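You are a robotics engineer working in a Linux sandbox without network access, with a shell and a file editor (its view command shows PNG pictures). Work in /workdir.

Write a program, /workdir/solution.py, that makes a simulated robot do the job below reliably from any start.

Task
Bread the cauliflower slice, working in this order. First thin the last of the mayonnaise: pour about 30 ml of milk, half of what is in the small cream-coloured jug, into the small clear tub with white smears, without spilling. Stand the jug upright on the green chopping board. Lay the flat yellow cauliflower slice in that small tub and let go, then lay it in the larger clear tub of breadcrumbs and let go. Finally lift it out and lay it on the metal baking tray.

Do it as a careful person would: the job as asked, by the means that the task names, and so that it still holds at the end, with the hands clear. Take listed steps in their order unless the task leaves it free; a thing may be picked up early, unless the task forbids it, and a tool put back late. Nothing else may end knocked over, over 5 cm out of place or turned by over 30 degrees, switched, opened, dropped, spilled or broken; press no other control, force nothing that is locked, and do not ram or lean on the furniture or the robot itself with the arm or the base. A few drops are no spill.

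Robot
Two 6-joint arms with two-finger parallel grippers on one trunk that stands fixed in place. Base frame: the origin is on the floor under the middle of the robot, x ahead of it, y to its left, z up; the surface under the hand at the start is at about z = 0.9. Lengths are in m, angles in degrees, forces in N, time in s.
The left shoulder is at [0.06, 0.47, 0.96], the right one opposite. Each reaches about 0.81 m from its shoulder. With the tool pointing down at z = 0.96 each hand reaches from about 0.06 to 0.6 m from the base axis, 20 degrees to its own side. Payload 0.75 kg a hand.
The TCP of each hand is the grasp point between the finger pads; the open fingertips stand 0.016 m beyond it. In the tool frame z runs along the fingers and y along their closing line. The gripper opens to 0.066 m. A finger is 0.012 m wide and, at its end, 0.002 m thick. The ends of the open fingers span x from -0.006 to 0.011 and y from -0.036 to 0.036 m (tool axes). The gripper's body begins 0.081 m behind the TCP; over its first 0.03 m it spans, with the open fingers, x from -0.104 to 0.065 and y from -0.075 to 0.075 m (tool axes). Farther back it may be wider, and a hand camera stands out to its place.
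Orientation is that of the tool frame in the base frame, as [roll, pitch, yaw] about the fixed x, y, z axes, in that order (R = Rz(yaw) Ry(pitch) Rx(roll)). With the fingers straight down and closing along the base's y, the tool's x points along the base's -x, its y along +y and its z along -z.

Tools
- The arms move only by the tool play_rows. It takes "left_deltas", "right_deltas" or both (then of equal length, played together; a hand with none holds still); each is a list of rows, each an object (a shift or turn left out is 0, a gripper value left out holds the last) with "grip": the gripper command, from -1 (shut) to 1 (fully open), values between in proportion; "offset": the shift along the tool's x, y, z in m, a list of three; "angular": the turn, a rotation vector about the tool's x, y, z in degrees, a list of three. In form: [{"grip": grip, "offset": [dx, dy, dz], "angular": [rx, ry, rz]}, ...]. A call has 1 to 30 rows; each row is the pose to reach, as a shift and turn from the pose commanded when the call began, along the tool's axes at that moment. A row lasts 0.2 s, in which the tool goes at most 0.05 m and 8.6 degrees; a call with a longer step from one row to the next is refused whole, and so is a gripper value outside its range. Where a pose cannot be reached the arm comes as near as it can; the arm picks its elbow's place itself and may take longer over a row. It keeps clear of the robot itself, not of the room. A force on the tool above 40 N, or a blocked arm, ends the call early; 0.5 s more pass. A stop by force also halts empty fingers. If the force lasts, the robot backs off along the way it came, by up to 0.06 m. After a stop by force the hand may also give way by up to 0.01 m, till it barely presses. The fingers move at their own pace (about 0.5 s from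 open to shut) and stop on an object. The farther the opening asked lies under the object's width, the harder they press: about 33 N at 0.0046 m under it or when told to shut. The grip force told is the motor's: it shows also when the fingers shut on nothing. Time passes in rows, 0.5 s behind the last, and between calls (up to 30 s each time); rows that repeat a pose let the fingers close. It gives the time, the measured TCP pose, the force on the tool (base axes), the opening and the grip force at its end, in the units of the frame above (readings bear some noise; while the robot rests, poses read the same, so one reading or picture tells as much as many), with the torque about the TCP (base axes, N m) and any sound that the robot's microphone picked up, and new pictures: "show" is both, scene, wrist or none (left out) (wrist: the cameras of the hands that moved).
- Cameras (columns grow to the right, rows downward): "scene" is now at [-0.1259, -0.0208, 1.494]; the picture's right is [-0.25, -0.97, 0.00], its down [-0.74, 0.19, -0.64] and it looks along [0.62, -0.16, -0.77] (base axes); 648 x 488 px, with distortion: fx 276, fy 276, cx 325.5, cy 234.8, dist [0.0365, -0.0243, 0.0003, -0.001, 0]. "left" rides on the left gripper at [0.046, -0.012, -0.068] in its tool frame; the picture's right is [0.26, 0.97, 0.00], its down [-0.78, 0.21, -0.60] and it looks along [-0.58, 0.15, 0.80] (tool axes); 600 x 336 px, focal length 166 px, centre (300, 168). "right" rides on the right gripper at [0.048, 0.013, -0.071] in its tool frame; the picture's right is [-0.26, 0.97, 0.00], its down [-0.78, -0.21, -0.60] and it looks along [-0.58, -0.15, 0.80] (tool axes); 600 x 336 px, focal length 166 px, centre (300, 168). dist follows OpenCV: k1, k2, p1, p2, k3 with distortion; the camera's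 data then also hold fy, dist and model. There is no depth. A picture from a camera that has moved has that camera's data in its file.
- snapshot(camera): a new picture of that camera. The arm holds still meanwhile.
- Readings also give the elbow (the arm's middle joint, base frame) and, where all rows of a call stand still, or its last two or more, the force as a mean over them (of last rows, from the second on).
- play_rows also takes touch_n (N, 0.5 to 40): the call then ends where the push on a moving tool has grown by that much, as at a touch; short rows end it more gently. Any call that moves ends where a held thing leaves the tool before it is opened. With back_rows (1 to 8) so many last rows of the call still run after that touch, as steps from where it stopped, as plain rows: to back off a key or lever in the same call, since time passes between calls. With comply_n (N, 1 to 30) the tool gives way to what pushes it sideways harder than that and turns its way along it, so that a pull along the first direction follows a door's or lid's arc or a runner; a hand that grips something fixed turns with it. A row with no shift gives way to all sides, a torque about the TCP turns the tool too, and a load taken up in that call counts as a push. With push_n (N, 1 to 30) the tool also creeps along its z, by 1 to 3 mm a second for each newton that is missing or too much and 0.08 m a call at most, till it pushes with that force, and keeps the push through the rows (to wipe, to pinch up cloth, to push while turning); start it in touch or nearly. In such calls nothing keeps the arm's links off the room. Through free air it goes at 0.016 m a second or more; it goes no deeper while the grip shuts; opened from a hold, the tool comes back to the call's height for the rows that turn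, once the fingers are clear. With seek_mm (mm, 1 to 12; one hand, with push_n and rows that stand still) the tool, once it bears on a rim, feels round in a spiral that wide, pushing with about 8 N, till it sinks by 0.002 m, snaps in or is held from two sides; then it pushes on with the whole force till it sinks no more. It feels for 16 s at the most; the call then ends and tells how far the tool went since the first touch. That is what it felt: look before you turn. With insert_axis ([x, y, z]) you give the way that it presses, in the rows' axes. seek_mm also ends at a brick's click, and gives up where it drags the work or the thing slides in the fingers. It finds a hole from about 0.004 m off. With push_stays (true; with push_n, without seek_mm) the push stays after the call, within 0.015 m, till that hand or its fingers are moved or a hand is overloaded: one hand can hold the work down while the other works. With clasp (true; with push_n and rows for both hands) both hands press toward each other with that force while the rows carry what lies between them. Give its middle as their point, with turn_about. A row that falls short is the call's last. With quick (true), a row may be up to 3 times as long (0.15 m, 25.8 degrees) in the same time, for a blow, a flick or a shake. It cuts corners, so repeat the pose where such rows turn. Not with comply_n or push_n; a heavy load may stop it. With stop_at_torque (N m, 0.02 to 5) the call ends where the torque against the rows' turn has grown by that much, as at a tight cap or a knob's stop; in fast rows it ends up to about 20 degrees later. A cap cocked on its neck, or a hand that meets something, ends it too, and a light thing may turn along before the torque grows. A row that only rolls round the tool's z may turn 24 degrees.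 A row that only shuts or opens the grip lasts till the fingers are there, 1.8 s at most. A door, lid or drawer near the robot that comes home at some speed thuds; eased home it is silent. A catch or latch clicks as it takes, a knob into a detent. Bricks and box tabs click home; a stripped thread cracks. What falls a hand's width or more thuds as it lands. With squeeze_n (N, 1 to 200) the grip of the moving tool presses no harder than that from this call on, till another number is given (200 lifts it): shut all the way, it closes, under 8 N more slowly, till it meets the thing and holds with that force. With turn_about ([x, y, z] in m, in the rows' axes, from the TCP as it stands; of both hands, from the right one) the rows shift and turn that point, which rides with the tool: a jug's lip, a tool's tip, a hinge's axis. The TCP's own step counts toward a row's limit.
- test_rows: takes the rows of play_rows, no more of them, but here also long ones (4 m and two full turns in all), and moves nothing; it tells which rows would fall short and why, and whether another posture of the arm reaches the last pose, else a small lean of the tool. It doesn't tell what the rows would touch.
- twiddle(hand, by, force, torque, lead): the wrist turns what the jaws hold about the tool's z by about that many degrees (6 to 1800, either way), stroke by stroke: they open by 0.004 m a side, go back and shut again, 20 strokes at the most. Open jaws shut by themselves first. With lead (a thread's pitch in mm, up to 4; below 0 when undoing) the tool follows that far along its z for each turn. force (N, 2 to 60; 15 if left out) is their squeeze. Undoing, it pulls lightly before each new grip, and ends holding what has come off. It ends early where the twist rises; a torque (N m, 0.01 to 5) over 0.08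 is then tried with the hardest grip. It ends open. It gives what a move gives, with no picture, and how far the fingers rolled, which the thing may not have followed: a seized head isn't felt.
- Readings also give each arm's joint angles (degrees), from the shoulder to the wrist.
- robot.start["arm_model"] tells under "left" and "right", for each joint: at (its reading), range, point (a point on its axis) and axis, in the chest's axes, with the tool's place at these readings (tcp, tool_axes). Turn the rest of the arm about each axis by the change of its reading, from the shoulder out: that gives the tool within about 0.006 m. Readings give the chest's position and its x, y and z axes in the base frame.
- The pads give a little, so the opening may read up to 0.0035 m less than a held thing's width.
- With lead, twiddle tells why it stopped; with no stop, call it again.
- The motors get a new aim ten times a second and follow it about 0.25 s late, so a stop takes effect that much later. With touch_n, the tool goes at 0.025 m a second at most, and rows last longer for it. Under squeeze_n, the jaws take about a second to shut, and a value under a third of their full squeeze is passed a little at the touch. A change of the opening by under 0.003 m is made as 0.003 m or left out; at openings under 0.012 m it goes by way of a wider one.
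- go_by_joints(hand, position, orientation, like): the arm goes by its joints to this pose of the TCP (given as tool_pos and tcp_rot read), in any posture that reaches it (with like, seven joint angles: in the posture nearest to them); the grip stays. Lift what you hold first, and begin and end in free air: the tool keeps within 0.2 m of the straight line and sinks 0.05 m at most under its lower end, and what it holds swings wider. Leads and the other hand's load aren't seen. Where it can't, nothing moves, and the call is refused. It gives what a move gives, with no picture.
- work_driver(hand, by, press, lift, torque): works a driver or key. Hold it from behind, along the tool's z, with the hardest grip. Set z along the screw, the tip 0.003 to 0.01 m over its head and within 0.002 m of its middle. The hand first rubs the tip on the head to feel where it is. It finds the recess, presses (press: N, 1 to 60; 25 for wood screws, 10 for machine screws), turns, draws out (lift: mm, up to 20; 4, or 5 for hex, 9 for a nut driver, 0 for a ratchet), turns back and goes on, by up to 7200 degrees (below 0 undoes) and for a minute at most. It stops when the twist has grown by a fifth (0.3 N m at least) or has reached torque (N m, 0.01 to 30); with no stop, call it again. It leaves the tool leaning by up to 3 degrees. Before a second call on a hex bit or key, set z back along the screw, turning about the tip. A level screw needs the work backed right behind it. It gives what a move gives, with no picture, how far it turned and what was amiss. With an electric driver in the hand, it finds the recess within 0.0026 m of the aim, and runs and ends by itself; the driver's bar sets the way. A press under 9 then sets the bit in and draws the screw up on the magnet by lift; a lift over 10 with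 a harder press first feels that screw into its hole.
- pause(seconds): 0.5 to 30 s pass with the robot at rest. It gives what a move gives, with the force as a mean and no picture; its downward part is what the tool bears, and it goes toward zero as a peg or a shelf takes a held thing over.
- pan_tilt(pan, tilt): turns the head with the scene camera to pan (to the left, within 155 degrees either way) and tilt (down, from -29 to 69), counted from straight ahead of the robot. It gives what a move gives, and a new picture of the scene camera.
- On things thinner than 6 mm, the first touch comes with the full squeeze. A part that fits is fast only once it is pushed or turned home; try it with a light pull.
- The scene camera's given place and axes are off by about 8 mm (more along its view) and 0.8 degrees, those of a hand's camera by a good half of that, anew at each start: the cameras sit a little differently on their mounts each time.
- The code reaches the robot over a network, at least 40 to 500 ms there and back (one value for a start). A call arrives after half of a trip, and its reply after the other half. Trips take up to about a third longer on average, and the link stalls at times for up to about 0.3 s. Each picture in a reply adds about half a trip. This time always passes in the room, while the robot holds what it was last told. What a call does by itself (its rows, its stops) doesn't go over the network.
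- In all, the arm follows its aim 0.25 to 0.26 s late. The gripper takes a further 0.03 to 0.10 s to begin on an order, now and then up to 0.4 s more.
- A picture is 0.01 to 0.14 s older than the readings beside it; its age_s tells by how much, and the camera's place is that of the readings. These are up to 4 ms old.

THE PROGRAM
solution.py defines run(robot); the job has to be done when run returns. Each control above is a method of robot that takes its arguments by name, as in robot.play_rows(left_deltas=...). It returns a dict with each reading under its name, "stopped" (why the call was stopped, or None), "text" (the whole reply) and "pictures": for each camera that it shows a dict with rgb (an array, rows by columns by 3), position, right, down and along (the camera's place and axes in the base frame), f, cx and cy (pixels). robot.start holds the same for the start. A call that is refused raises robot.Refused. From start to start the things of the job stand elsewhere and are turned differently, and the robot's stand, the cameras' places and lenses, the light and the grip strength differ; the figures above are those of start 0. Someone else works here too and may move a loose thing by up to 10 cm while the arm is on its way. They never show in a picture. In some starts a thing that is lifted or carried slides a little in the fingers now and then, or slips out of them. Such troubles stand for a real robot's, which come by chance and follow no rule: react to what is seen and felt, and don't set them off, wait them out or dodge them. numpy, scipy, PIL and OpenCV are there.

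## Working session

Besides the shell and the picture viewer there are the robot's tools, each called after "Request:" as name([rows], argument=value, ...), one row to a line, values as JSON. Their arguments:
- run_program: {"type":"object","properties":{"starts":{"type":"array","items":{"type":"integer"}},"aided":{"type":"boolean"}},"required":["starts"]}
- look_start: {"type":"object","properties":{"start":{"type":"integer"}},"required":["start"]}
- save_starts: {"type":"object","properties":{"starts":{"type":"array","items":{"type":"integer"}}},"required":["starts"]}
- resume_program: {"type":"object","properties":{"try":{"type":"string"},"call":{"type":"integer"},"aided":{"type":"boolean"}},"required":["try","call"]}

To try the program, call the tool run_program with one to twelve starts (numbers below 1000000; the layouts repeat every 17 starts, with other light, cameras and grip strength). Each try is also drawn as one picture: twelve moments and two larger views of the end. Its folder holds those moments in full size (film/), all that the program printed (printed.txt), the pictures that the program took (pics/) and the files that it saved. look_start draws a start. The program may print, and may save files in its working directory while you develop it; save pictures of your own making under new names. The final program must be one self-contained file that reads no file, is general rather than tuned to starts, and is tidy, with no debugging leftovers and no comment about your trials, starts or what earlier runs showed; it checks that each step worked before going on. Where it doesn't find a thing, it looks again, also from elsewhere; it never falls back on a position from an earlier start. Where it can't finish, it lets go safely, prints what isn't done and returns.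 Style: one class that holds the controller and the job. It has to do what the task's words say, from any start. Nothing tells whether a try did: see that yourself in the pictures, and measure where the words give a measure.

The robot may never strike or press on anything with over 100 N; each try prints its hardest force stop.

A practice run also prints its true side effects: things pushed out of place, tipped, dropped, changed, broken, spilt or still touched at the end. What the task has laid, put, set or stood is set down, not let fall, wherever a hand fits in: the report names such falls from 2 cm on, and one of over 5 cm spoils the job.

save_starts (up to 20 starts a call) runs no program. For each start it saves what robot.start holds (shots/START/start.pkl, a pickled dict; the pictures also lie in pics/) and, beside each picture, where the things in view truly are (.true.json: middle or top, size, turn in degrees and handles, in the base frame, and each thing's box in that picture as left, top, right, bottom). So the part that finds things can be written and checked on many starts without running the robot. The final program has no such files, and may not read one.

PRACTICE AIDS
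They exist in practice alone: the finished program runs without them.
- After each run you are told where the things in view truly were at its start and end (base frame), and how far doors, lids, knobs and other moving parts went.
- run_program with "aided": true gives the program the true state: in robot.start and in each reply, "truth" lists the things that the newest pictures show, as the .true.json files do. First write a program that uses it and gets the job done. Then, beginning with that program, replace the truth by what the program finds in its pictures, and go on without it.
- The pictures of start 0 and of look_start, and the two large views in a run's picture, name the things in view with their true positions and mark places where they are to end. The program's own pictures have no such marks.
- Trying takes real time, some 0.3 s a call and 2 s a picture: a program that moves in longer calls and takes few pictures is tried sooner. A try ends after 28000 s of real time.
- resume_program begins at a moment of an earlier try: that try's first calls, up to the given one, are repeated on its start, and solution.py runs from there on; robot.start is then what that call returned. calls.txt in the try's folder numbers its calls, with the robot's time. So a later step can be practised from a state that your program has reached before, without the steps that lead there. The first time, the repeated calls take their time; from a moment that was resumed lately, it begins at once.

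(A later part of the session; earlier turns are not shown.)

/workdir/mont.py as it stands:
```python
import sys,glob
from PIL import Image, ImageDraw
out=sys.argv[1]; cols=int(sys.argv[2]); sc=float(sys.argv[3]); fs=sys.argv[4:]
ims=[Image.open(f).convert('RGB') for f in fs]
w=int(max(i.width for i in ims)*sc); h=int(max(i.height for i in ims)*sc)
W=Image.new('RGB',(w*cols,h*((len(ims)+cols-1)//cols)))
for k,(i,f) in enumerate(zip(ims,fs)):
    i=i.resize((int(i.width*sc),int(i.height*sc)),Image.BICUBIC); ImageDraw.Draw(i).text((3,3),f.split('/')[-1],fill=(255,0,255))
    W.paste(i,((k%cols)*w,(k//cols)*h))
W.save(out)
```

View /workdir/runs/065_start175/film.png

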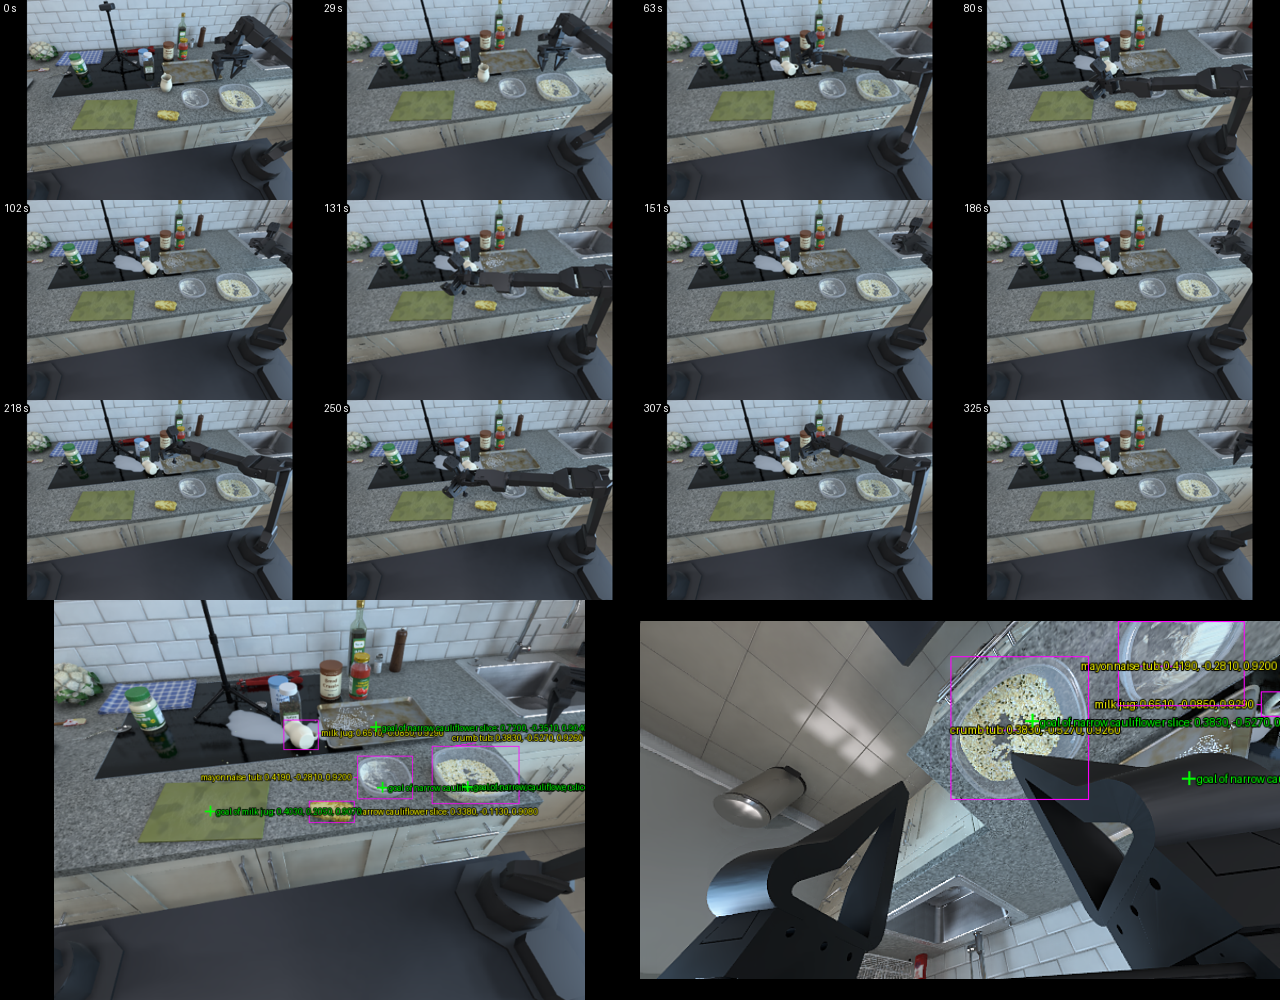

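```bash
cd /workdir; cut -c1-260 runs/065_start175/calls.txt | head -70; ls runs/065_start175/pics | grep png | tr '\n' ' '
```

```text
1 1.5 s go_by_joints
2 3.5 s go_by_joints
3 4.8 s pan_tilt
4 8.4 s go_by_joints
5 8.6 s snapshot
6 14.9 s go_by_joints
7 15.1 s snapshot
8 21.6 s go_by_joints
9 21.8 s snapshot
10 29.4 s play_rows
11 29.6 s snapshot
12 32.4 s go_by_joints
13 32.6 s snapshot
14 38.7 s snapshot
15 44.9 s play_rows
16 46.6 s play_rows
17 46.8 s snapshot
18 48.7 s play_rows
19 48.9 s snapshot
20 50.5 s play_rows
21 50.7 s snapshot
22 53.3 s play_rows
23 56.0 s play_rows
24 58.6 s play_rows
25 58.8 s snapshot
26 60.3 s play_rows
27 62.6 s play_rows
28 63.5 s go_by_joints
29 64.8 s play_rows
30 65.2 s snapshot
31 69.7 s go_by_joints
32 70.0 s snapshot
33 70.3 s snapshot
34 78.0 s play_rows
35 80.0 s go_by_joints
36 80.2 s snapshot
37 80.5 s snapshot
38 89.0 s play_rows
39 90.5 s go_by_joints
40 90.7 s snapshot
41 91.0 s snapshot
42 102.1 s go_by_joints
43 102.3 s snapshot
44 102.6 s snapshot
45 108.1 s play_rows
46 109.0 s play_rows
47 109.2 s snapshot
48 113.5 s go_by_joints
49 113.7 s snapshot
50 114.0 s snapshot
51 123.5 s go_by_joints
52 123.8 s snapshot
53 124.1 s snapshot
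54 130.9 s play_rows
55 132.4 s go_by_joints
56 132.6 s snapshot
57 132.9 s snapshot
58 144.1 s go_by_joints
59 144.3 s snapshot
60 144.7 s snapshot
61 150.3 s play_rows
62 151.2 s play_rows
63 151.4 s snapshot
64 155.4 s go_by_joints
65 155.6 s snapshot
66 155.9 s snapshot
67 165.1 s go_by_joints
68 165.3 s snapshot
69 165.6 s snapshot
70 174.9 s play_rows
000_left.png 000_right.png 000_scene.png 003_scene.png 005_right.png 008_right.png 011_right.png 014_scene.png 016_right.png 017_scene.png 021_right.png 023_right.png 026_right.png 031_right.png 037_scene.png 039_scene.png 040_right.png 044_scene.png 045_right.png 049_scene.png 050_right.png 053_scene.png 054_right.png 058_scene.png 060_scene.png 061_right.png 064_scene.png 065_right.png 069_scene.png 070_right.png 073_scene.png 074_right.png 077_scene.png 079_scene.png 080_right.png 083_scene.png 084_right.png 088_scene.png 089_right.png 091_scene.png 092_right.png 095_scene.png 097_scene.png 098_right.png 100_scene.png 101_right.png 104_scene.png 105_right.png 107_scene.png 108_right.png 111_scene.png 113_scene.png 114_right.png 116_scene.png 117_right.png 120_scene.png 121_right.png 123_scene.png 124_right.png 127_scene.png 129_scene.png 130_right.png 132_scene.png 133_right.png 136_scene.png 137_right.png 139_scene.png 140_right.png 
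```

```bash
cd /workdir; cat p1.py
```

```text
class Cook:
    """The controller and the job. The right arm does the work; the left one keeps out of the way."""

    def __init__(self, robot):
        self.robot = robot
        self.now = robot.start
        self.arm = read_arm(robot.start, "right")
        self.shoulder = self.arm.points[1]
        self.aim = self.joints()            # the joint angles last asked for
        self.way = np.zeros(6)              # the direction in which each joint moved last
        self.drag = np.zeros((2, 6))        # lag that was learnt, for either direction
        self.error = np.zeros(18)           # joint offsets, arm's foot, fingers, hand camera
        self.scene_error = np.zeros(6)      # shift and turn of the head's camera
        self.map = None                     # the head's picture of the counter, with the arms aside
        self.mount = None                   # the hand's camera in the tool's frame, as it is told
        self.hand_grey = None               # the counter's colour in that camera
        self.views, self.fingers = [], []   # what the calibration rests on
        self.places = {}                    # where each thing was seen last
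        self.holds = self.held = None       # the name of the held thing, its pose in the tool's frame
        self.first_drop = None              # the jug's tilt at which the milk began to run

    # ------------------------------------------------------------ the arm

    def read_pose(self):
        return (np.array(self.now["right_tool_pos"]),
                Rotation.from_euler("xyz", self.now["right_tcp_rot"], degrees=True).as_matrix())

    def joints(self):
        """The joint angles as read, made finer by the reading of the tool's pose."""
        return inverse(self.arm, *self.read_pose(), np.array(self.now["right_joint angles"])[JOINTS])[0]

    def pose(self, q=None, error=None):
        """Where the tool truly is."""
        error = self.error if error is None else error
        p, R = forward(self.arm, (self.joints() if q is None else q) + error[:6])[:2]
        return p + error[6:9] + R @ error[9:12], R

    def solve(self, p, R, q):
        """Joint readings near q at which the tool truly has this pose, or None."""
        q, miss = inverse(self.arm, p - self.error[6:9] - R @ self.error[9:12], R, q + self.error[:6])
        q = q - self.error[:6]
        inside = np.all(np.abs(q - self.arm.limits.mean(1)) < np.ptp(self.arm.limits, axis=1) / 2 - 4)
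        return q if miss < 3e-4 and inside and q[2] > 14 else None

    def trace(self, poses, q=None, step=0.02, angle=4.0):
        """Joint path from q straight through the poses, or None where the arm can't follow."""
        path, q = [], self.joints() if q is None else q
        p, R = self.pose(q)
        for goal, frame in poses:
            swing = turn_vector(frame @ R.T)
            count = int(max(np.linalg.norm(goal - p) / step, np.degrees(np.linalg.norm(swing)) / angle)) + 1
            for share in np.arange(1, count + 1) / count:
                after = self.solve(p + share * (goal - p), turn(share * swing) @ R, q)
                if after is None or np.abs(after - q).max() > 22:
                    return None
                q = after
                path.append(q)
            p, R = goal, frame

    def lag(self, q, way):
        """How far friction and weight keep each joint from its aim when it has moved this way."""
        points = forward(self.arm, q)[3]
        reach = np.linalg.norm((points[5] - points[1])[:2])
        return np.where(way < 0, self.drag[0] + [0.1, 0.1 + 5 * reach, 1.0, 0, 0, 0],
                        self.drag[1] + [-0.1, 1.8 * reach - 0.7, 0.05, 0, 0, 0])

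    def play(self, aims):
        """Send aims of the joints as rows; tells whether they ran to their end.

        After a stop the arm is aimed anew at where it is, so that the next rows count from a known pose.
        """
        steps, last = [], self.aim
        for aim in aims:
            (p0, R0), (p1, R1) = forward(self.arm, last)[:2], forward(self.arm, aim)[:2]
            parts = int(max(np.linalg.norm(p1 - p0) / 0.04,
                            np.degrees(np.linalg.norm(turn_vector(R1 @ R0.T))) / 7.5)) + 1
            steps += [last + (aim - last) * k / parts for k in range(1, parts + 1)]
            last = aim
        for first in range(0, len(steps), 30):
            p0, R0 = forward(self.arm, self.aim)[:2]
            rows = []
            for aim in steps[first:first + 30]:
                p, R = forward(self.arm, aim)[:2]
                rows.append({"offset": (R0.T @ (p - p0)).tolist(),
                             "angular": np.degrees(turn_vector(R0.T @ R)).tolist()})
                self.aim = aim
            self.now = self.robot.play_rows(right_deltas=rows)
            if self.now["stopped"]:
                self.aim, self.way = self.joints(), np.zeros(6)
                self.note("STOP", self.now["stopped"], self.now["right_ft_force"], self.now["right_opening"], self.joints().round())
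                try:
                    self.check_hold()
                finally:
                    self.swing(self.joints())
                return False
            self.check_hold()
        return True

    def follow(self, path, free):
        """Run along a joint path, each joint aimed ahead by its lag, which it learns in free air."""
        last, aims, run = self.joints(), [], np.zeros(6)
        behind = last - self.aim
        for q in path:
            moving = np.abs(q - last) > 0.15
            way = np.where(moving, np.sign(q - last), self.way)
            run = np.where(way == self.way, run, 0) + moving * np.abs(q - last)
            self.way, last = way, np.where(moving, q, last)
            behind = np.where(moving, self.lag(q, way), behind)
            behind[3:] = 0
            aims.append(q - behind)
        done = self.play(aims)
        if done and free:
            miss = np.clip(self.joints() - path[-1], -0.8, 0.8)
            for j in (1, 2):
                self.drag[int(self.way[j] > 0), j] += 0.5 * miss[j] * (run[j] > 1.5)
        return done

    def move(self, *poses, step=0.02, angle=4.0, within=None, free=True):
        """Go straight through the poses, and settle `within` that distance of the last one.

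        In free air, the joints' friction alone can set off a stop: then the arm goes on more slowly.
        """
        for _ in range(3):
            path = self.trace(poses, None, step, angle)
            if path is None:
                raise RuntimeError("a place that the arm needs is out of its reach")
            if self.follow(path, free) or not free:
                if within:
                    self.settle(*poses[-1], within)
                return
            at = self.pose()[0]
            detours = [np.linalg.norm(at - a[0]) + np.linalg.norm(at - b[0]) - np.linalg.norm(a[0] - b[0])
                       for a, b in zip([self.pose(path[0]), *poses], poses)]
            poses, step, angle = poses[np.argmin(detours):], step / 2, angle / 2
        raise RuntimeError("the arm is held up")

    def settle(self, p, R, within, rounds=10):
        """Work shoulder and elbow onto the pose, and give the wrist the time to get there by itself."""
        for _ in range(rounds):
            q = self.joints()
            goal = self.solve(p, R, q)
            if goal is None:
                break
            miss = (goal - q) * [0, 1, 1, 0, 0, 0]
            self.note("  it", (goal - q).round(2), (q - self.aim).round(2), self.way[:3], np.round((self.pose()[0] - p) * 1000, 1))
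            if np.linalg.norm(self.pose(q + miss)[0] - self.pose(q)[0]) < within:
                if np.abs(goal - q)[3:5].max() < 0.8:
                    break
                miss *= 0
            way = np.sign(miss) * (np.abs(miss) > 0.5 * np.abs(miss).max())
            aim = np.where(way == self.way, self.aim + miss, goal - self.lag(goal, way) - 0.4 * way)
            aim = np.where(way == 0, self.aim, aim)
            self.way = np.where(way == 0, self.way, way)
            self.play([aim])
        self.note("settled", _, np.round((self.pose()[0] - p) * 1000, 1))

    def swing(self, q):
        """Go through free air by the joints to the posture q."""
        if q is None:
            raise RuntimeError("a place that the arm needs is out of its reach")
        p, R = forward(self.arm, q)[:2]
        self.now = self.robot.go_by_joints(
            hand="right", position=p.tolist(), like=np.insert(q, 2, 0).tolist(),
            orientation=Rotation.from_matrix(R).as_euler("xyz", degrees=True).tolist())
        stopped, self.way = self.now["stopped"], np.zeros(6)
        self.aim = self.joints() if stopped else inverse(self.arm, p, R, self.joints())[0]
        self.check_hold()
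        if stopped:
            self.note("STOP", stopped, self.now["right_ft_force"], self.now["right_opening"], self.joints().round())
            raise RuntimeError("the arm is held up")

    def bend_wrist_down(self):
        """High over the counter, bring the wrist from its pouring side back to the usual one."""
        if self.joints()[4] < 0:
            self.rise()
            for bend in (-40, 40):
                self.swing(np.array([30, -10, 80, -75, bend, 75.0]))

    def rise(self, height=COUNTER + 0.17):
        """Lift the tool as it is turned, drawing it in where the arm is too short for that."""
        p, R = self.pose()
        inward = unit((self.shoulder - p) * [1, 1, 0])
        for draw in np.arange(0, 0.2, 0.02):
            goal = p + (height - p[2]) * UP + draw * inward
            path = self.trace([(goal, R)])
            if p[2] < height - 0.01 and path is not None and path[-1][2] > 35:
                return self.move((goal, R), step=0.012)

    def grip(self, opening, rows=1, **options):
        row = {"grip": float(np.clip(2 * opening / OPEN - 1, -1, 1))}
        self.now = self.robot.play_rows(right_deltas=[row] * rows, **options)
        return self.now["right_opening"]

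    def release(self, *openings):
        """Open step by step, with the arm so aimed that it neither sinks nor rises as it comes free."""
        self.holds = None
        for opening in openings:
            q, self.way = self.joints(), np.zeros(6)
            self.play([q - 0.6 * self.lag(q, -np.ones(6)) - 0.4 * self.lag(q, np.ones(6))])
            self.note("eased", self.pose()[0][2].round(4), self.now["right_ft_force"])
            self.grip(opening, rows=2)
            self.note("opened", self.pose()[0][2].round(4), self.now["right_opening"])

    def take(self, name, p, R):
        """Note that the fingers hold this thing, which now has this pose."""
        at, frame = self.pose()
        self.holds, self.held = name, (frame.T @ (p - at), frame.T @ R)

    def held_pose(self):
        p, R = self.pose()
        return p + R @ self.held[0], R @ self.held[1]

    def holding(self, p, R):
        """The tool's pose that gives the held thing this pose."""
        frame = R @ self.held[1].T
        return p - frame @ self.held[0], frame

    def check_hold(self):
        """Raise if what the fingers should hold has left them."""
        slipped = self.holds == "slice" and "left the tool" in str(self.now["stopped"])
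        if slipped or self.holds and self.now["right_opening"] < LEAST_OPENING[self.holds]:
            name, self.holds = self.holds, None
            raise RuntimeError(f"the {name} is not in the fingers")

    # ------------------------------------------------------------ cameras and calibration

    def scene(self):
        cam = nudged(camera(self.robot.snapshot(camera="scene")["pictures"]["scene"]), self.scene_error)
        cam.grey = self.map.grey
        return cam

    def look(self, learn=False):
        """A picture of the hand's camera, in its true place. It can also improve the calibration."""
        cam = camera(self.robot.snapshot(camera="right")["pictures"]["right"])
        if self.mount is None:
            p, R = self.read_pose()
            self.mount = placed(cam, R.T @ (cam.p - p), R.T @ cam.R)
        view = Record(cam=cam, q=self.joints(), opening=self.now["right_opening"])
        if learn:
            self.learn_from(view)
        cam = self.hand_camera(view)
        cam.free, cam.grey = self.beside_fingers(view), self.hand_grey
        return cam

    def learn_from(self, view):
        """Add a view of the hand's camera to the calibration, if it matches the map of the counter."""
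        if len(self.fingers) < 4 and view.opening > OPEN - 0.002:
            self.find_fingers(view)
        before = self.error, self.scene_error
        for reach in 0.06, 0.009:
            view.pairs = match_counter(self.hand_camera(view), nudged(self.map, self.scene_error), reach)
            if view.pairs is None:
                self.note("no match", reach)
                self.error, self.scene_error = before
                return
            self.calibrate(self.views + [view])
        view.grey = [np.median(sample(blur(layer, 2), view.pairs[0])) for layer in cv2.split(view.cam.rgb)]
        self.views.append(view)
        self.hand_grey = np.median([view.grey for view in self.views], axis=0)

    def hand_camera(self, view, error=None):
        error = self.error if error is None else error
        p, R = self.pose(view.q, error)
        mount = nudged(self.mount, error[12:])
        return placed(view.cam, p + R @ mount.p, R @ mount.R)

    def beside_fingers(self, view):
        """Mask of the picture's part that the fingers don't hide."""
        mount = nudged(self.mount, self.error[12:])
        free = np.ones(view.cam.rgb.shape[:2], np.uint8)
        for side in (1, -1):
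            corners = FINGER.copy()
            corners[:, 1] = side * (corners[:, 1] + view.opening / 2)
            cv2.fillConvexPoly(free, cv2.convexHull(project(mount, corners).astype(np.int32)), 0)
        return cv2.erode(free, np.ones((7, 7), np.uint8)).astype(np.float32)

    def find_fingers(self, view):
        """Measure the fingertips' outline: it tells how the camera sits on the hand."""
        image = np.log(blur(view.cam.rgb.mean(2), 0.6) + 15)
        points, normals = finger_outline(view.opening)
        across = outward(self.mount, points, normals)[1]
        steps = np.arange(-0.015, 0.0151, 0.001)
        shifts = np.stack(np.meshgrid(steps, steps, steps), -1).reshape(-1, 1, 3)
        pixels = project(self.mount, points - shifts)
        contrast = sample(image, pixels - 2 * across) - sample(image, pixels + 2 * across)
        pixels = pixels[np.minimum(contrast, 0.5).mean(1).argmax()]
        edges, fall = find_edges(np.exp(image), pixels, across, 2.5)
        good = fall > 15
        if good.mean() > 0.6:
            self.fingers.append((points[good], edges[good], across[good]))

    def calibrate(self, views):
        """Find the errors of the arm and the cameras that make all their pictures agree."""
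        spread = np.r_[[2.5] * 6, 0.003, 0.003, 0.002, [0.002] * 3, [0.004] * 3, [0.008] * 3,
                       [0.008] * 3, [0.014] * 3]

        def misfit(x):
            scene, mount = nudged(self.map, x[18:]), nudged(self.mount, x[12:18])
            parts = [x / spread]
            for view in views:
                gap = (on_level(self.hand_camera(view, x[:18]), view.pairs[0], COUNTER)
                       - on_level(scene, view.pairs[1], COUNTER))
                parts.append(gap[:, :2].ravel() / 0.005)
            for points, edges, across in self.fingers:
                parts.append(((project(mount, points) - edges) * across).sum(1) / 0.6)
            return np.concatenate(parts)

        result = least_squares(misfit, np.r_[self.error, self.scene_error], x_scale=spread,
                               loss="soft_l1", max_nfev=12)
        self.error, self.scene_error = result.x[:18], result.x[18:]
        self.note("calib", len(views), len(views[-1].pairs[0]), len(self.fingers), np.round(result.x[:6], 1), np.round(result.x[6:15] * 1000, 1), np.round(result.x[18:21] * 1000, 1), np.round(np.sqrt(np.mean(result.fun ** 2)), 2))

    def survey(self):
        """Clear the head's view, map the counter and calibrate the arm against that map."""
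        self.robot.go_by_joints(hand="left", position=[0.29, 0.6, 1.18], orientation=[180, 0, -150])
        self.swing(PARKED)
        self.now = self.robot.pan_tilt(pan=-9, tilt=47)
        self.map = camera(self.now["pictures"]["scene"])
        rgb, seen, _ = plan_view(self.map, (0.22, -0.6), (0.52, 0.5), COUNTER, 0.003)
        self.map.grey = np.median(blur(rgb, 2)[seen], axis=0)
        if self.see("tray", [self.map]) is not None:
            pixels = np.moveaxis(np.indices(self.map.free.shape)[::-1], 0, -1)
            self.map.free *= outside(TRAY, self.places["tray"], on_level(self.map, pixels, TRAY.z)) > 0
        for q in LOOKOUTS:
            self.swing(q)
            self.look(learn=True)
            if len(self.views) >= 3:
                return
        raise RuntimeError("the cameras' pictures of the counter don't match")

    def see(self, name, cams, area=WORK, **options):
        """The place (x, y, yaw) of a thing in these pictures, or None."""
        finder, least = FINDERS[name]
        place, score = finder(cams, area, **options)
        self.note("see", name, place.round(3), round(float(score), 2))
        unmoved = name in self.places and np.linalg.norm(place[:2] - self.places[name][:2]) < 0.015
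        if score < least * (0.5 if unmoved and name != "jug" else 1):
            return None
        self.places[name] = place
        return place

    def find(self, name):
        """Where a thing is now. If need be, the arm swings aside and the hand's camera looks too."""
        place = self.see(name, [self.scene()])
        for waist in (10, 65, 35, 0 if self.holds else -25):
            if place is None:
                self.rise()
                self.swing(np.r_[waist, self.joints()[1:]])
                cams = [self.scene(), self.look()]
                place = self.see(name, cams)
                place = self.see(name, cams[::-1]) if place is None else place
        if place is None:
            raise RuntimeError(f"the {name} is nowhere to be seen")
        return place
```

```bash
cd /workdir; cat p2.py
```

```text
    # ------------------------------------------------------------ the jug

    def posture(self, p, R):
        """Joint angles for a pose with the wrist bent the usual way, or None."""
        radial = heading(p - self.shoulder)
        aside = wrap(heading(R[:, 2]) - radial)
        bent = np.clip(2 * aside, -70, 70)
        q = self.solve(p, R, np.array([radial - 0.4 * aside, 20, 85, bent, 50, -1.2 * bent]))
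        return q if q is not None and abs(aside) < 100 and q[4] > 10 else None

    @staticmethod
    def neck_grip(jug, azimuth):
        R = tool_axes(azimuth, 25)
        return standing(jug)[0] + JUG_NECK - R @ PAD, R

    def way_to_neck(self, jug):
        """The azimuth that suits the arm best, of those that keep the fingers off spout and handle."""
        options = []
        for azimuth in jug[2] + np.add.outer([0, 180], [-20, -10, 0, 10, 20]).ravel():
            q = self.posture(*self.neck_grip(jug, azimuth))
            if q is not None:
                options.append((abs(q[4] - 30) + max(45 - q[2], 0), azimuth))
        if not options:
            raise RuntimeError("the jug is out of the arm's reach")
        return min(options)[1]

    def look_at_jug(self):
        """Look at the jug from beside; gives its x, y, yaw and height over the counter."""
        jug = self.find("jug")
        self.bend_wrist_down()
        self.rise()
        radial = heading(jug[:2] - self.shoulder[:2])
        aside = wrap(jug[2] + 90 - radial, 180)
        for most, back in ((40, 0.13), (25, 0.18), (10, 0.22)):
            azimuth = radial + np.clip(aside, -most, most)
            view = np.r_[jug[:2], COUNTER + 0.2] - yawed(azimuth) @ [back, 0, 0]
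            q = self.posture(view, tool_axes(azimuth, 60))
            if q is not None:
                self.swing(q)
                wrist = self.look(learn=True)
                seen = self.see("jug", [self.scene(), wrist], around(jug, 0.18))
                if seen is not None:
                    return np.r_[seen, self.floor_under(seen) - COUNTER]
        raise RuntimeError("the jug is not where it was")

    def take_jug(self):
        """Measure the jug from nearer and nearer, take it by its neck and lift it."""
        self.grip(OPEN)
        jug = self.look_at_jug()
        azimuth = self.way_to_neck(jug)
        p, R = self.neck_grip(jug, azimuth)
        near = p - 0.12 * R[:, 2] + 0.05 * UP, tool_axes(azimuth, 42)
        if self.trace([near]) is None:
            self.swing(self.posture(near[0] + 0.05 * UP, near[1]))
        self.move(near)
        for back, shift, spin in ((0.12, 0.012, 5), (0.075, 0.005, 2), (0.045, 0.002, 1)):
            p, R = self.neck_grip(jug, azimuth)
            self.move((p - back * R[:, 2], R), step=0.012, within=0.0015 if back < 0.05 else None)
            before = jug
            jug, fit = fit_jug([self.look()], standing, jug, np.array([shift, shift, spin, 0.002]))
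            self.note("jug", jug.round(4), round(fit, 2))
            if fit < 0.55 or np.linalg.norm(jug[:2] - before[:2]) > 3 * shift:
                raise RuntimeError("the jug is not where it was")
        p, R = self.neck_grip(jug, azimuth)
        self.move((p, R), step=0.006, within=0.0015)
        self.note("at", ((self.pose()[0] - p) @ R * 1000).round(1), self.joints().round())
        self.grip(0, rows=8, squeeze_n=GENTLE)
        self.note("grip", self.now["right_opening"], self.now["right_grip_force"])
        if self.now["right_opening"] > 0.064:
            raise RuntimeError("the fingers missed the jug's neck")
        self.places["jug"] = jug[:3]
        self.take("jug", *standing(jug))
        self.check_hold()
        self.move((p + 0.07 * UP, R), step=0.008)

    def measure_held_jug(self):
        """Find how the jug lies in the fingers; tells whether it could be made out."""
        cam = self.look()
        (p, R), axes = self.held_pose(), self.pose()[1]

        def pose_of(x):
            frame = turn(axes @ np.radians(x[3:])) @ R
            return p + R @ (JUG_NECK + x[:3]) - frame @ JUG_NECK, frame

        for slide in (0, -0.008, -0.016, -0.022):
            x, fit = fit_jug([cam], pose_of, np.array([0, 0, slide, 0, 0, 0]),
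                             np.array([0.003, 0.002, 0.005, 1, 8, 1]), (20, 10, 5, 3))
            self.note("held", np.round(x[:3] * 1000, 1), np.round(x[3:], 1), round(fit, 2))
            if fit > 0.62:
                self.take("jug", *pose_of(x))
                return True
        return False

    def check_jug_grip(self, seen=True):
        """Stand the jug down again if it has slid or swung in the fingers."""
        slid = np.linalg.norm(self.held[0] + self.held[1] @ JUG_NECK - PAD)
        self.note("slid", round(slid * 1000, 1))
        if not seen or slid > 0.009 or self.held_pose()[1][2, 2] < np.cos(np.radians(10)):
            self.put_back()
            raise RuntimeError("the jug doesn't sit well in the fingers")

    def hold_jug(self):
        if self.holds != "jug":
            self.take_jug()
        self.check_jug_grip(self.measure_held_jug())

    def bend_wrist_left(self):
        """Swing the hand from right to left through the straight wrist: from there it can roll to pour."""
        if self.joints()[4] > 0:
            p, R = self.pose()
            aside = wrap(heading(R[:, 2]) - heading(p - self.shoulder))
            right, ahead, left = (yawed(angle - aside) @ R for angle in (-22, 0, 28))
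            if aside > -8:
                self.move((p, ahead @ turn([0, np.radians(18), 0])), angle=2)
            self.move((p, right), angle=2)
            q = self.joints()
            goal = self.solve(p, left, q * [1, 1, 1, 1, -1, 1])
            if goal is None:
                raise RuntimeError("a place that the arm needs is out of its reach")
            self.follow(np.linspace(q, goal, 16)[1:], free=True)
            self.note("flipped", q.round(), goal.round(), self.joints().round())
            self.aim = inverse(self.arm, *forward(self.arm, self.aim)[:2], self.joints())[0]
            if self.joints()[4] > 0:
                raise RuntimeError("the wrist doesn't swing over")

    def pouring(self, tub, tilt):
        """Tool pose with the jug's lip over the tub, and jug and hand just above the rim.

        The jug tilts toward the lower finger, so that its weight doesn't twist it in the grip.
        """
        lean = yawed(POUR_HEADING) @ turn([0, np.radians(tilt), 0])
        foot = np.r_[tub[:2], 0] - yawed(POUR_HEADING) @ [0.006, 0, 0] - lean @ JUG_WALL[-1]
        p, R = self.holding(foot, lean @ yawed(15 - heading(self.held[1][1])))
        lowest = min(foot[2] + (JUG_WALL @ lean[2]).min() - np.interp(tilt, (0, 50), (0.042, 0.022)),
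                     p[2] + (HAND @ R[2]).min() - 0.012)
        return p + (SMALL_TUB.z - lowest) * UP, R

    def jug_tilt(self):
        """How far the held jug leans the way it pours."""
        ahead, _, up = self.held_pose()[1][:, 2] @ yawed(POUR_HEADING)
        return np.degrees(np.arctan2(ahead, up))

    def tilt_jug(self, tub, tilt, **options):
        now = self.jug_tilt()
        tilts = np.linspace(now, tilt, int(abs(tilt - now) / 15) + 2)[1:]
        self.move(*[self.pouring(tub, t) for t in tilts], **options)

    def watch_tub(self, tub):
        """Lightness of the small tub's floor. The tub has to be under the jug's lip still."""
        scene = self.scene()
        place = self.see("small tub", [scene], around(tub, 0.19))
        floor = tub_floor(scene, tub)
        self.note("floor", round(self.jug_tilt(), 1), round(floor.mean(), 3), round(float(np.median(floor)), 2))
        if place is None or np.linalg.norm(place[:2] - tub[:2]) > 0.015:
            raise RuntimeError("the small tub is not where it was")
        return floor.mean()

    def tilt_to_first_drop(self, tub):
        """Tilt the jug little by little; gives the tilt at which the tub's floor began to grow lighter."""
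        tilts, floors = [], []
        for tilt in np.arange(63, 92, TILT_STEP):
            self.move(self.pouring(tub, tilt), angle=0.4)
            tilts.append(self.jug_tilt())
            floors.append(self.watch_tub(tub))
            rise = floors / np.median(floors[-8:])
            if rise[-1] > 1.04:
                dry = np.flatnonzero(rise < 1.02)[-1]
                return np.interp(1.02, rise[dry:dry + 2], tilts[dry:dry + 2])
        raise RuntimeError("no milk comes out of the jug")

    def tilt_to_dose(self, tub):
        """The tilt of the first drop tells the fill, and from it follows the tilt that lets the dose out."""
        self.tilt_jug(tub, 50, step=0.01, angle=3, within=0.004)
        self.measure_held_jug()
        self.watch_tub(tub)
        self.tilt_jug(tub, 62, angle=1.5, within=0.004)
        self.first_drop = self.first_drop or self.tilt_to_first_drop(tub)
        fill = np.interp(self.first_drop, TILTS, KEPT)
        dose = 0.75 * DOSE + 0.25 * fill / 2
        last = np.interp(fill - dose - CLING, KEPT[::-1], TILTS[::-1])
        self.note("first drop", round(self.first_drop, 1), "fill", round(fill), "last", round(last, 1))
        tilt = self.jug_tilt()
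        while self.jug_tilt() < last - 0.4 and tilt < last + 3:
            tilt += min(TILT_STEP, last - self.jug_tilt())
            self.move(self.pouring(tub, tilt), angle=0.4)
            self.watch_tub(tub)
        self.now = self.robot.pause(seconds=3)
        self.note("end tilt", round(self.jug_tilt(), 1))

    def pour_milk(self):
        """Pour the dose into the small tub, right the jug, and see that the milk is there."""
        self.hold_jug()
        self.bend_wrist_left()
        tub = self.find("small tub")
        self.move(self.pouring(tub, 0), step=0.012, angle=3)
        self.grip(0, rows=3, squeeze_n=FIRM)
        self.note("firm", self.now["right_opening"], self.now["right_grip_force"])
        self.measure_held_jug()
        self.check_jug_grip()
        try:
            self.tilt_to_dose(tub)
        finally:
            self.tilt_jug(tub, min(self.jug_tilt(), 60), angle=3)
            self.now = self.robot.pause(seconds=1)
            self.tilt_jug(tub, 0, step=0.012, angle=3)
        self.note("pool", np.median(tub_floor(self.scene(), tub)).round(2))
        if np.median(tub_floor(self.scene(), self.find("small tub"))) < 1.45:
            self.first_drop = None
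            raise RuntimeError("the milk doesn't cover the tub's floor")

    def jug_stand(self, board):
        """The place on the board that is best for the arm, well inside and away from the slice."""
        options, q = [], self.joints()
        for u in np.linspace(-0.11, 0.11, 12):
            for v in np.linspace(-0.06, 0.06, 7):
                xy = board[:2] + yawed(board[2])[:2, :2] @ [u, v]
                room = min(-outside(BOARD, board, xy), 0.07)
                apart = min(np.linalg.norm(xy - self.places["slice"][:2]), 0.21)
                for turned in (12, 24, 36):
                    place = np.r_[xy, heading(xy - self.shoulder[:2]) + turned - heading(self.held[1][2])]
                    if np.linalg.norm(xy - self.shoulder[:2]) < 0.82:
                        low = self.solve(*self.holding(*standing(place, BOARD.z + 0.03)), q)
                        if low is not None:
                            ease = min(low[2], 50) + min(abs(low[4]), 24) / 2 - turned / 20
                            options.append((room + 0.6 * apart + 0.002 * ease, place))
        for _, place in sorted(options, key=lambda option: -option[0]):
            p, R = self.holding(*standing(place, BOARD.z))
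            above = p + 0.06 * UP + 0.03 * unit(np.r_[self.shoulder[:2] - place[:2], 0]), R
            if self.trace([above, (p + 0.03 * UP, R), (p, R), (p - 0.07 * R[:, 2], R)]) is not None:
                return place, above
        raise RuntimeError("the board is out of the arm's reach")

    def carry_jug_to_board(self):
        if self.holds != "jug":
            self.hold_jug()
        self.bend_wrist_left()
        board = self.find("board")
        self.find("slice")
        place, above = self.jug_stand(board)
        self.note("stand", place.round(3), round(-outside(BOARD, board, place), 3))
        self.move(above, step=0.015, angle=3)
        self.measure_held_jug()
        board = self.see("board", [self.scene()], around(board, 0.3))
        if board is None or outside(BOARD, board, place) > -0.032:
            raise RuntimeError("the board is not where it was")
        self.set_jug_down(place, BOARD.z)

    def jug_on_board(self):
        """Swing the arm aside and see whether the jug stands upright and well within the board."""
        self.rise()
        self.swing(np.r_[10, self.joints()[1:]])
        return outside(BOARD, self.find("board"), self.find("jug")) < -0.025

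    def stand_jug(self):
        """Stand the jug on the board, and see that it stands there."""
        if self.holds == "jug" or not self.jug_on_board():
            self.carry_jug_to_board()
            if not self.jug_on_board():
                raise RuntimeError("the jug doesn't stand on the board")

    def set_jug_down(self, place, z):
        """Lower the jug till it stands, open and draw the fingers back."""
        p, R = self.holding(*standing(place, z))
        self.move((p + 0.02 * UP, R), step=0.008, within=0.003)
        self.move((p - 0.004 * UP, R), step=0.004, free=False)
        self.note("jug down", ((self.pose()[0] - p) * 1000).round(1), self.joints().round())
        if self.pose()[0][2] - p[2] > 0.012:
            raise RuntimeError("the jug doesn't come down")
        self.release(OPEN - 0.003, OPEN)
        p = p + 0.006 * UP
        self.move((p - 0.006 * R[:, 2], R), (p - 0.085 * R[:, 2], R), step=0.006)
```

```bash
cd /workdir; d=runs/065_start175; python mont.py v/a.png 2 1 $d/pics/021_right.png $d/pics/023_right.png $d/pics/026_right.png $d/pics/031_right.png $d/pics/017_scene.png $d/pics/037_scene.png; ls $d $d/film; sed -n 20,30p $d/calls.txt; cat dev.py
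```

```text
runs/065_start175:
calls.txt
film
film.png
pics
printed.txt
solution.py

runs/065_start175/film:
00_0s.png
01_29s.png
02_63s.png
03_80s.png
04_102s.png
05_131s.png
06_151s.png
07_186s.png
08_218s.png
09_250s.png
10_307s.png
11_325s.png
20 50.5 s play_rows
21 50.7 s snapshot
22 53.3 s play_rows
23 56.0 s play_rows
24 58.6 s play_rows
25 58.8 s snapshot
26 60.3 s play_rows
27 62.6 s play_rows
28 63.5 s go_by_joints
29 64.8 s play_rows
30 65.2 s snapshot


# ---- development only
import pickle, time
from PIL import Image
np.set_printoptions(suppress=True,linewidth=200)
LOG=open('log.txt','w')
def _note(self,*w):
    print(round(self.now['clock'],1),*w,file=LOG,flush=True)
    if w[0] in ('MISHAP','PUSH','TRIAL') or w[0]=='ROOM' and w[1]==COUNTER: print(round(self.now['clock'],1),*w)
    if w[0]=='==== STEP':
        pickle.dump({k:v for k,v in vars(self).items() if k!='robot'},open(f'state{w[1]}.pkl','wb')); print('   calls',CALLS[0],file=LOG)
Cook.note=_note
CALLS=[0]
class Spy:
    def __init__(s,r): s.r=r; s.start=r.start; s.Refused=r.Refused; s.last={}
    def __getattr__(s,n):
        def f(**k):
            CALLS[0]+=1; out=getattr(s.r,n)(**k)
            for t in out.get('truth') or []:
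                if 'centre' in t and t['name'] in ('milk jug','mayonnaise tub','narrow cauliflower slice','crumb tub','chopping board','baking tray'):
                    v=(t['centre'],t['yaw'],t['tilt'],t['foot_top_z'])
                    o=s.last.get(t['name'])
                    if o is None or np.abs(np.subtract(o[0],v[0])).max()>0.0025 or abs(o[1]-v[1])>2 or o[2]!=v[2]: print('      TRUE',t['name'],*v,file=LOG,flush=True); s.last[t['name']]=v
            if out.get('sound') or 'sound' in out.get('text',''): print('      SOUND',[l for l in out['text'].split('\n') if 'sound' in l],file=LOG)
            return out
        return f
def restore(robot,path):
    c=Cook.__new__(Cook); vars(c).update(pickle.load(open(path,'rb'))); c.robot=Spy(robot); c.now={**c.now,**robot.start}; return c
def run(robot):
    Cook(Spy(robot)).work()
```

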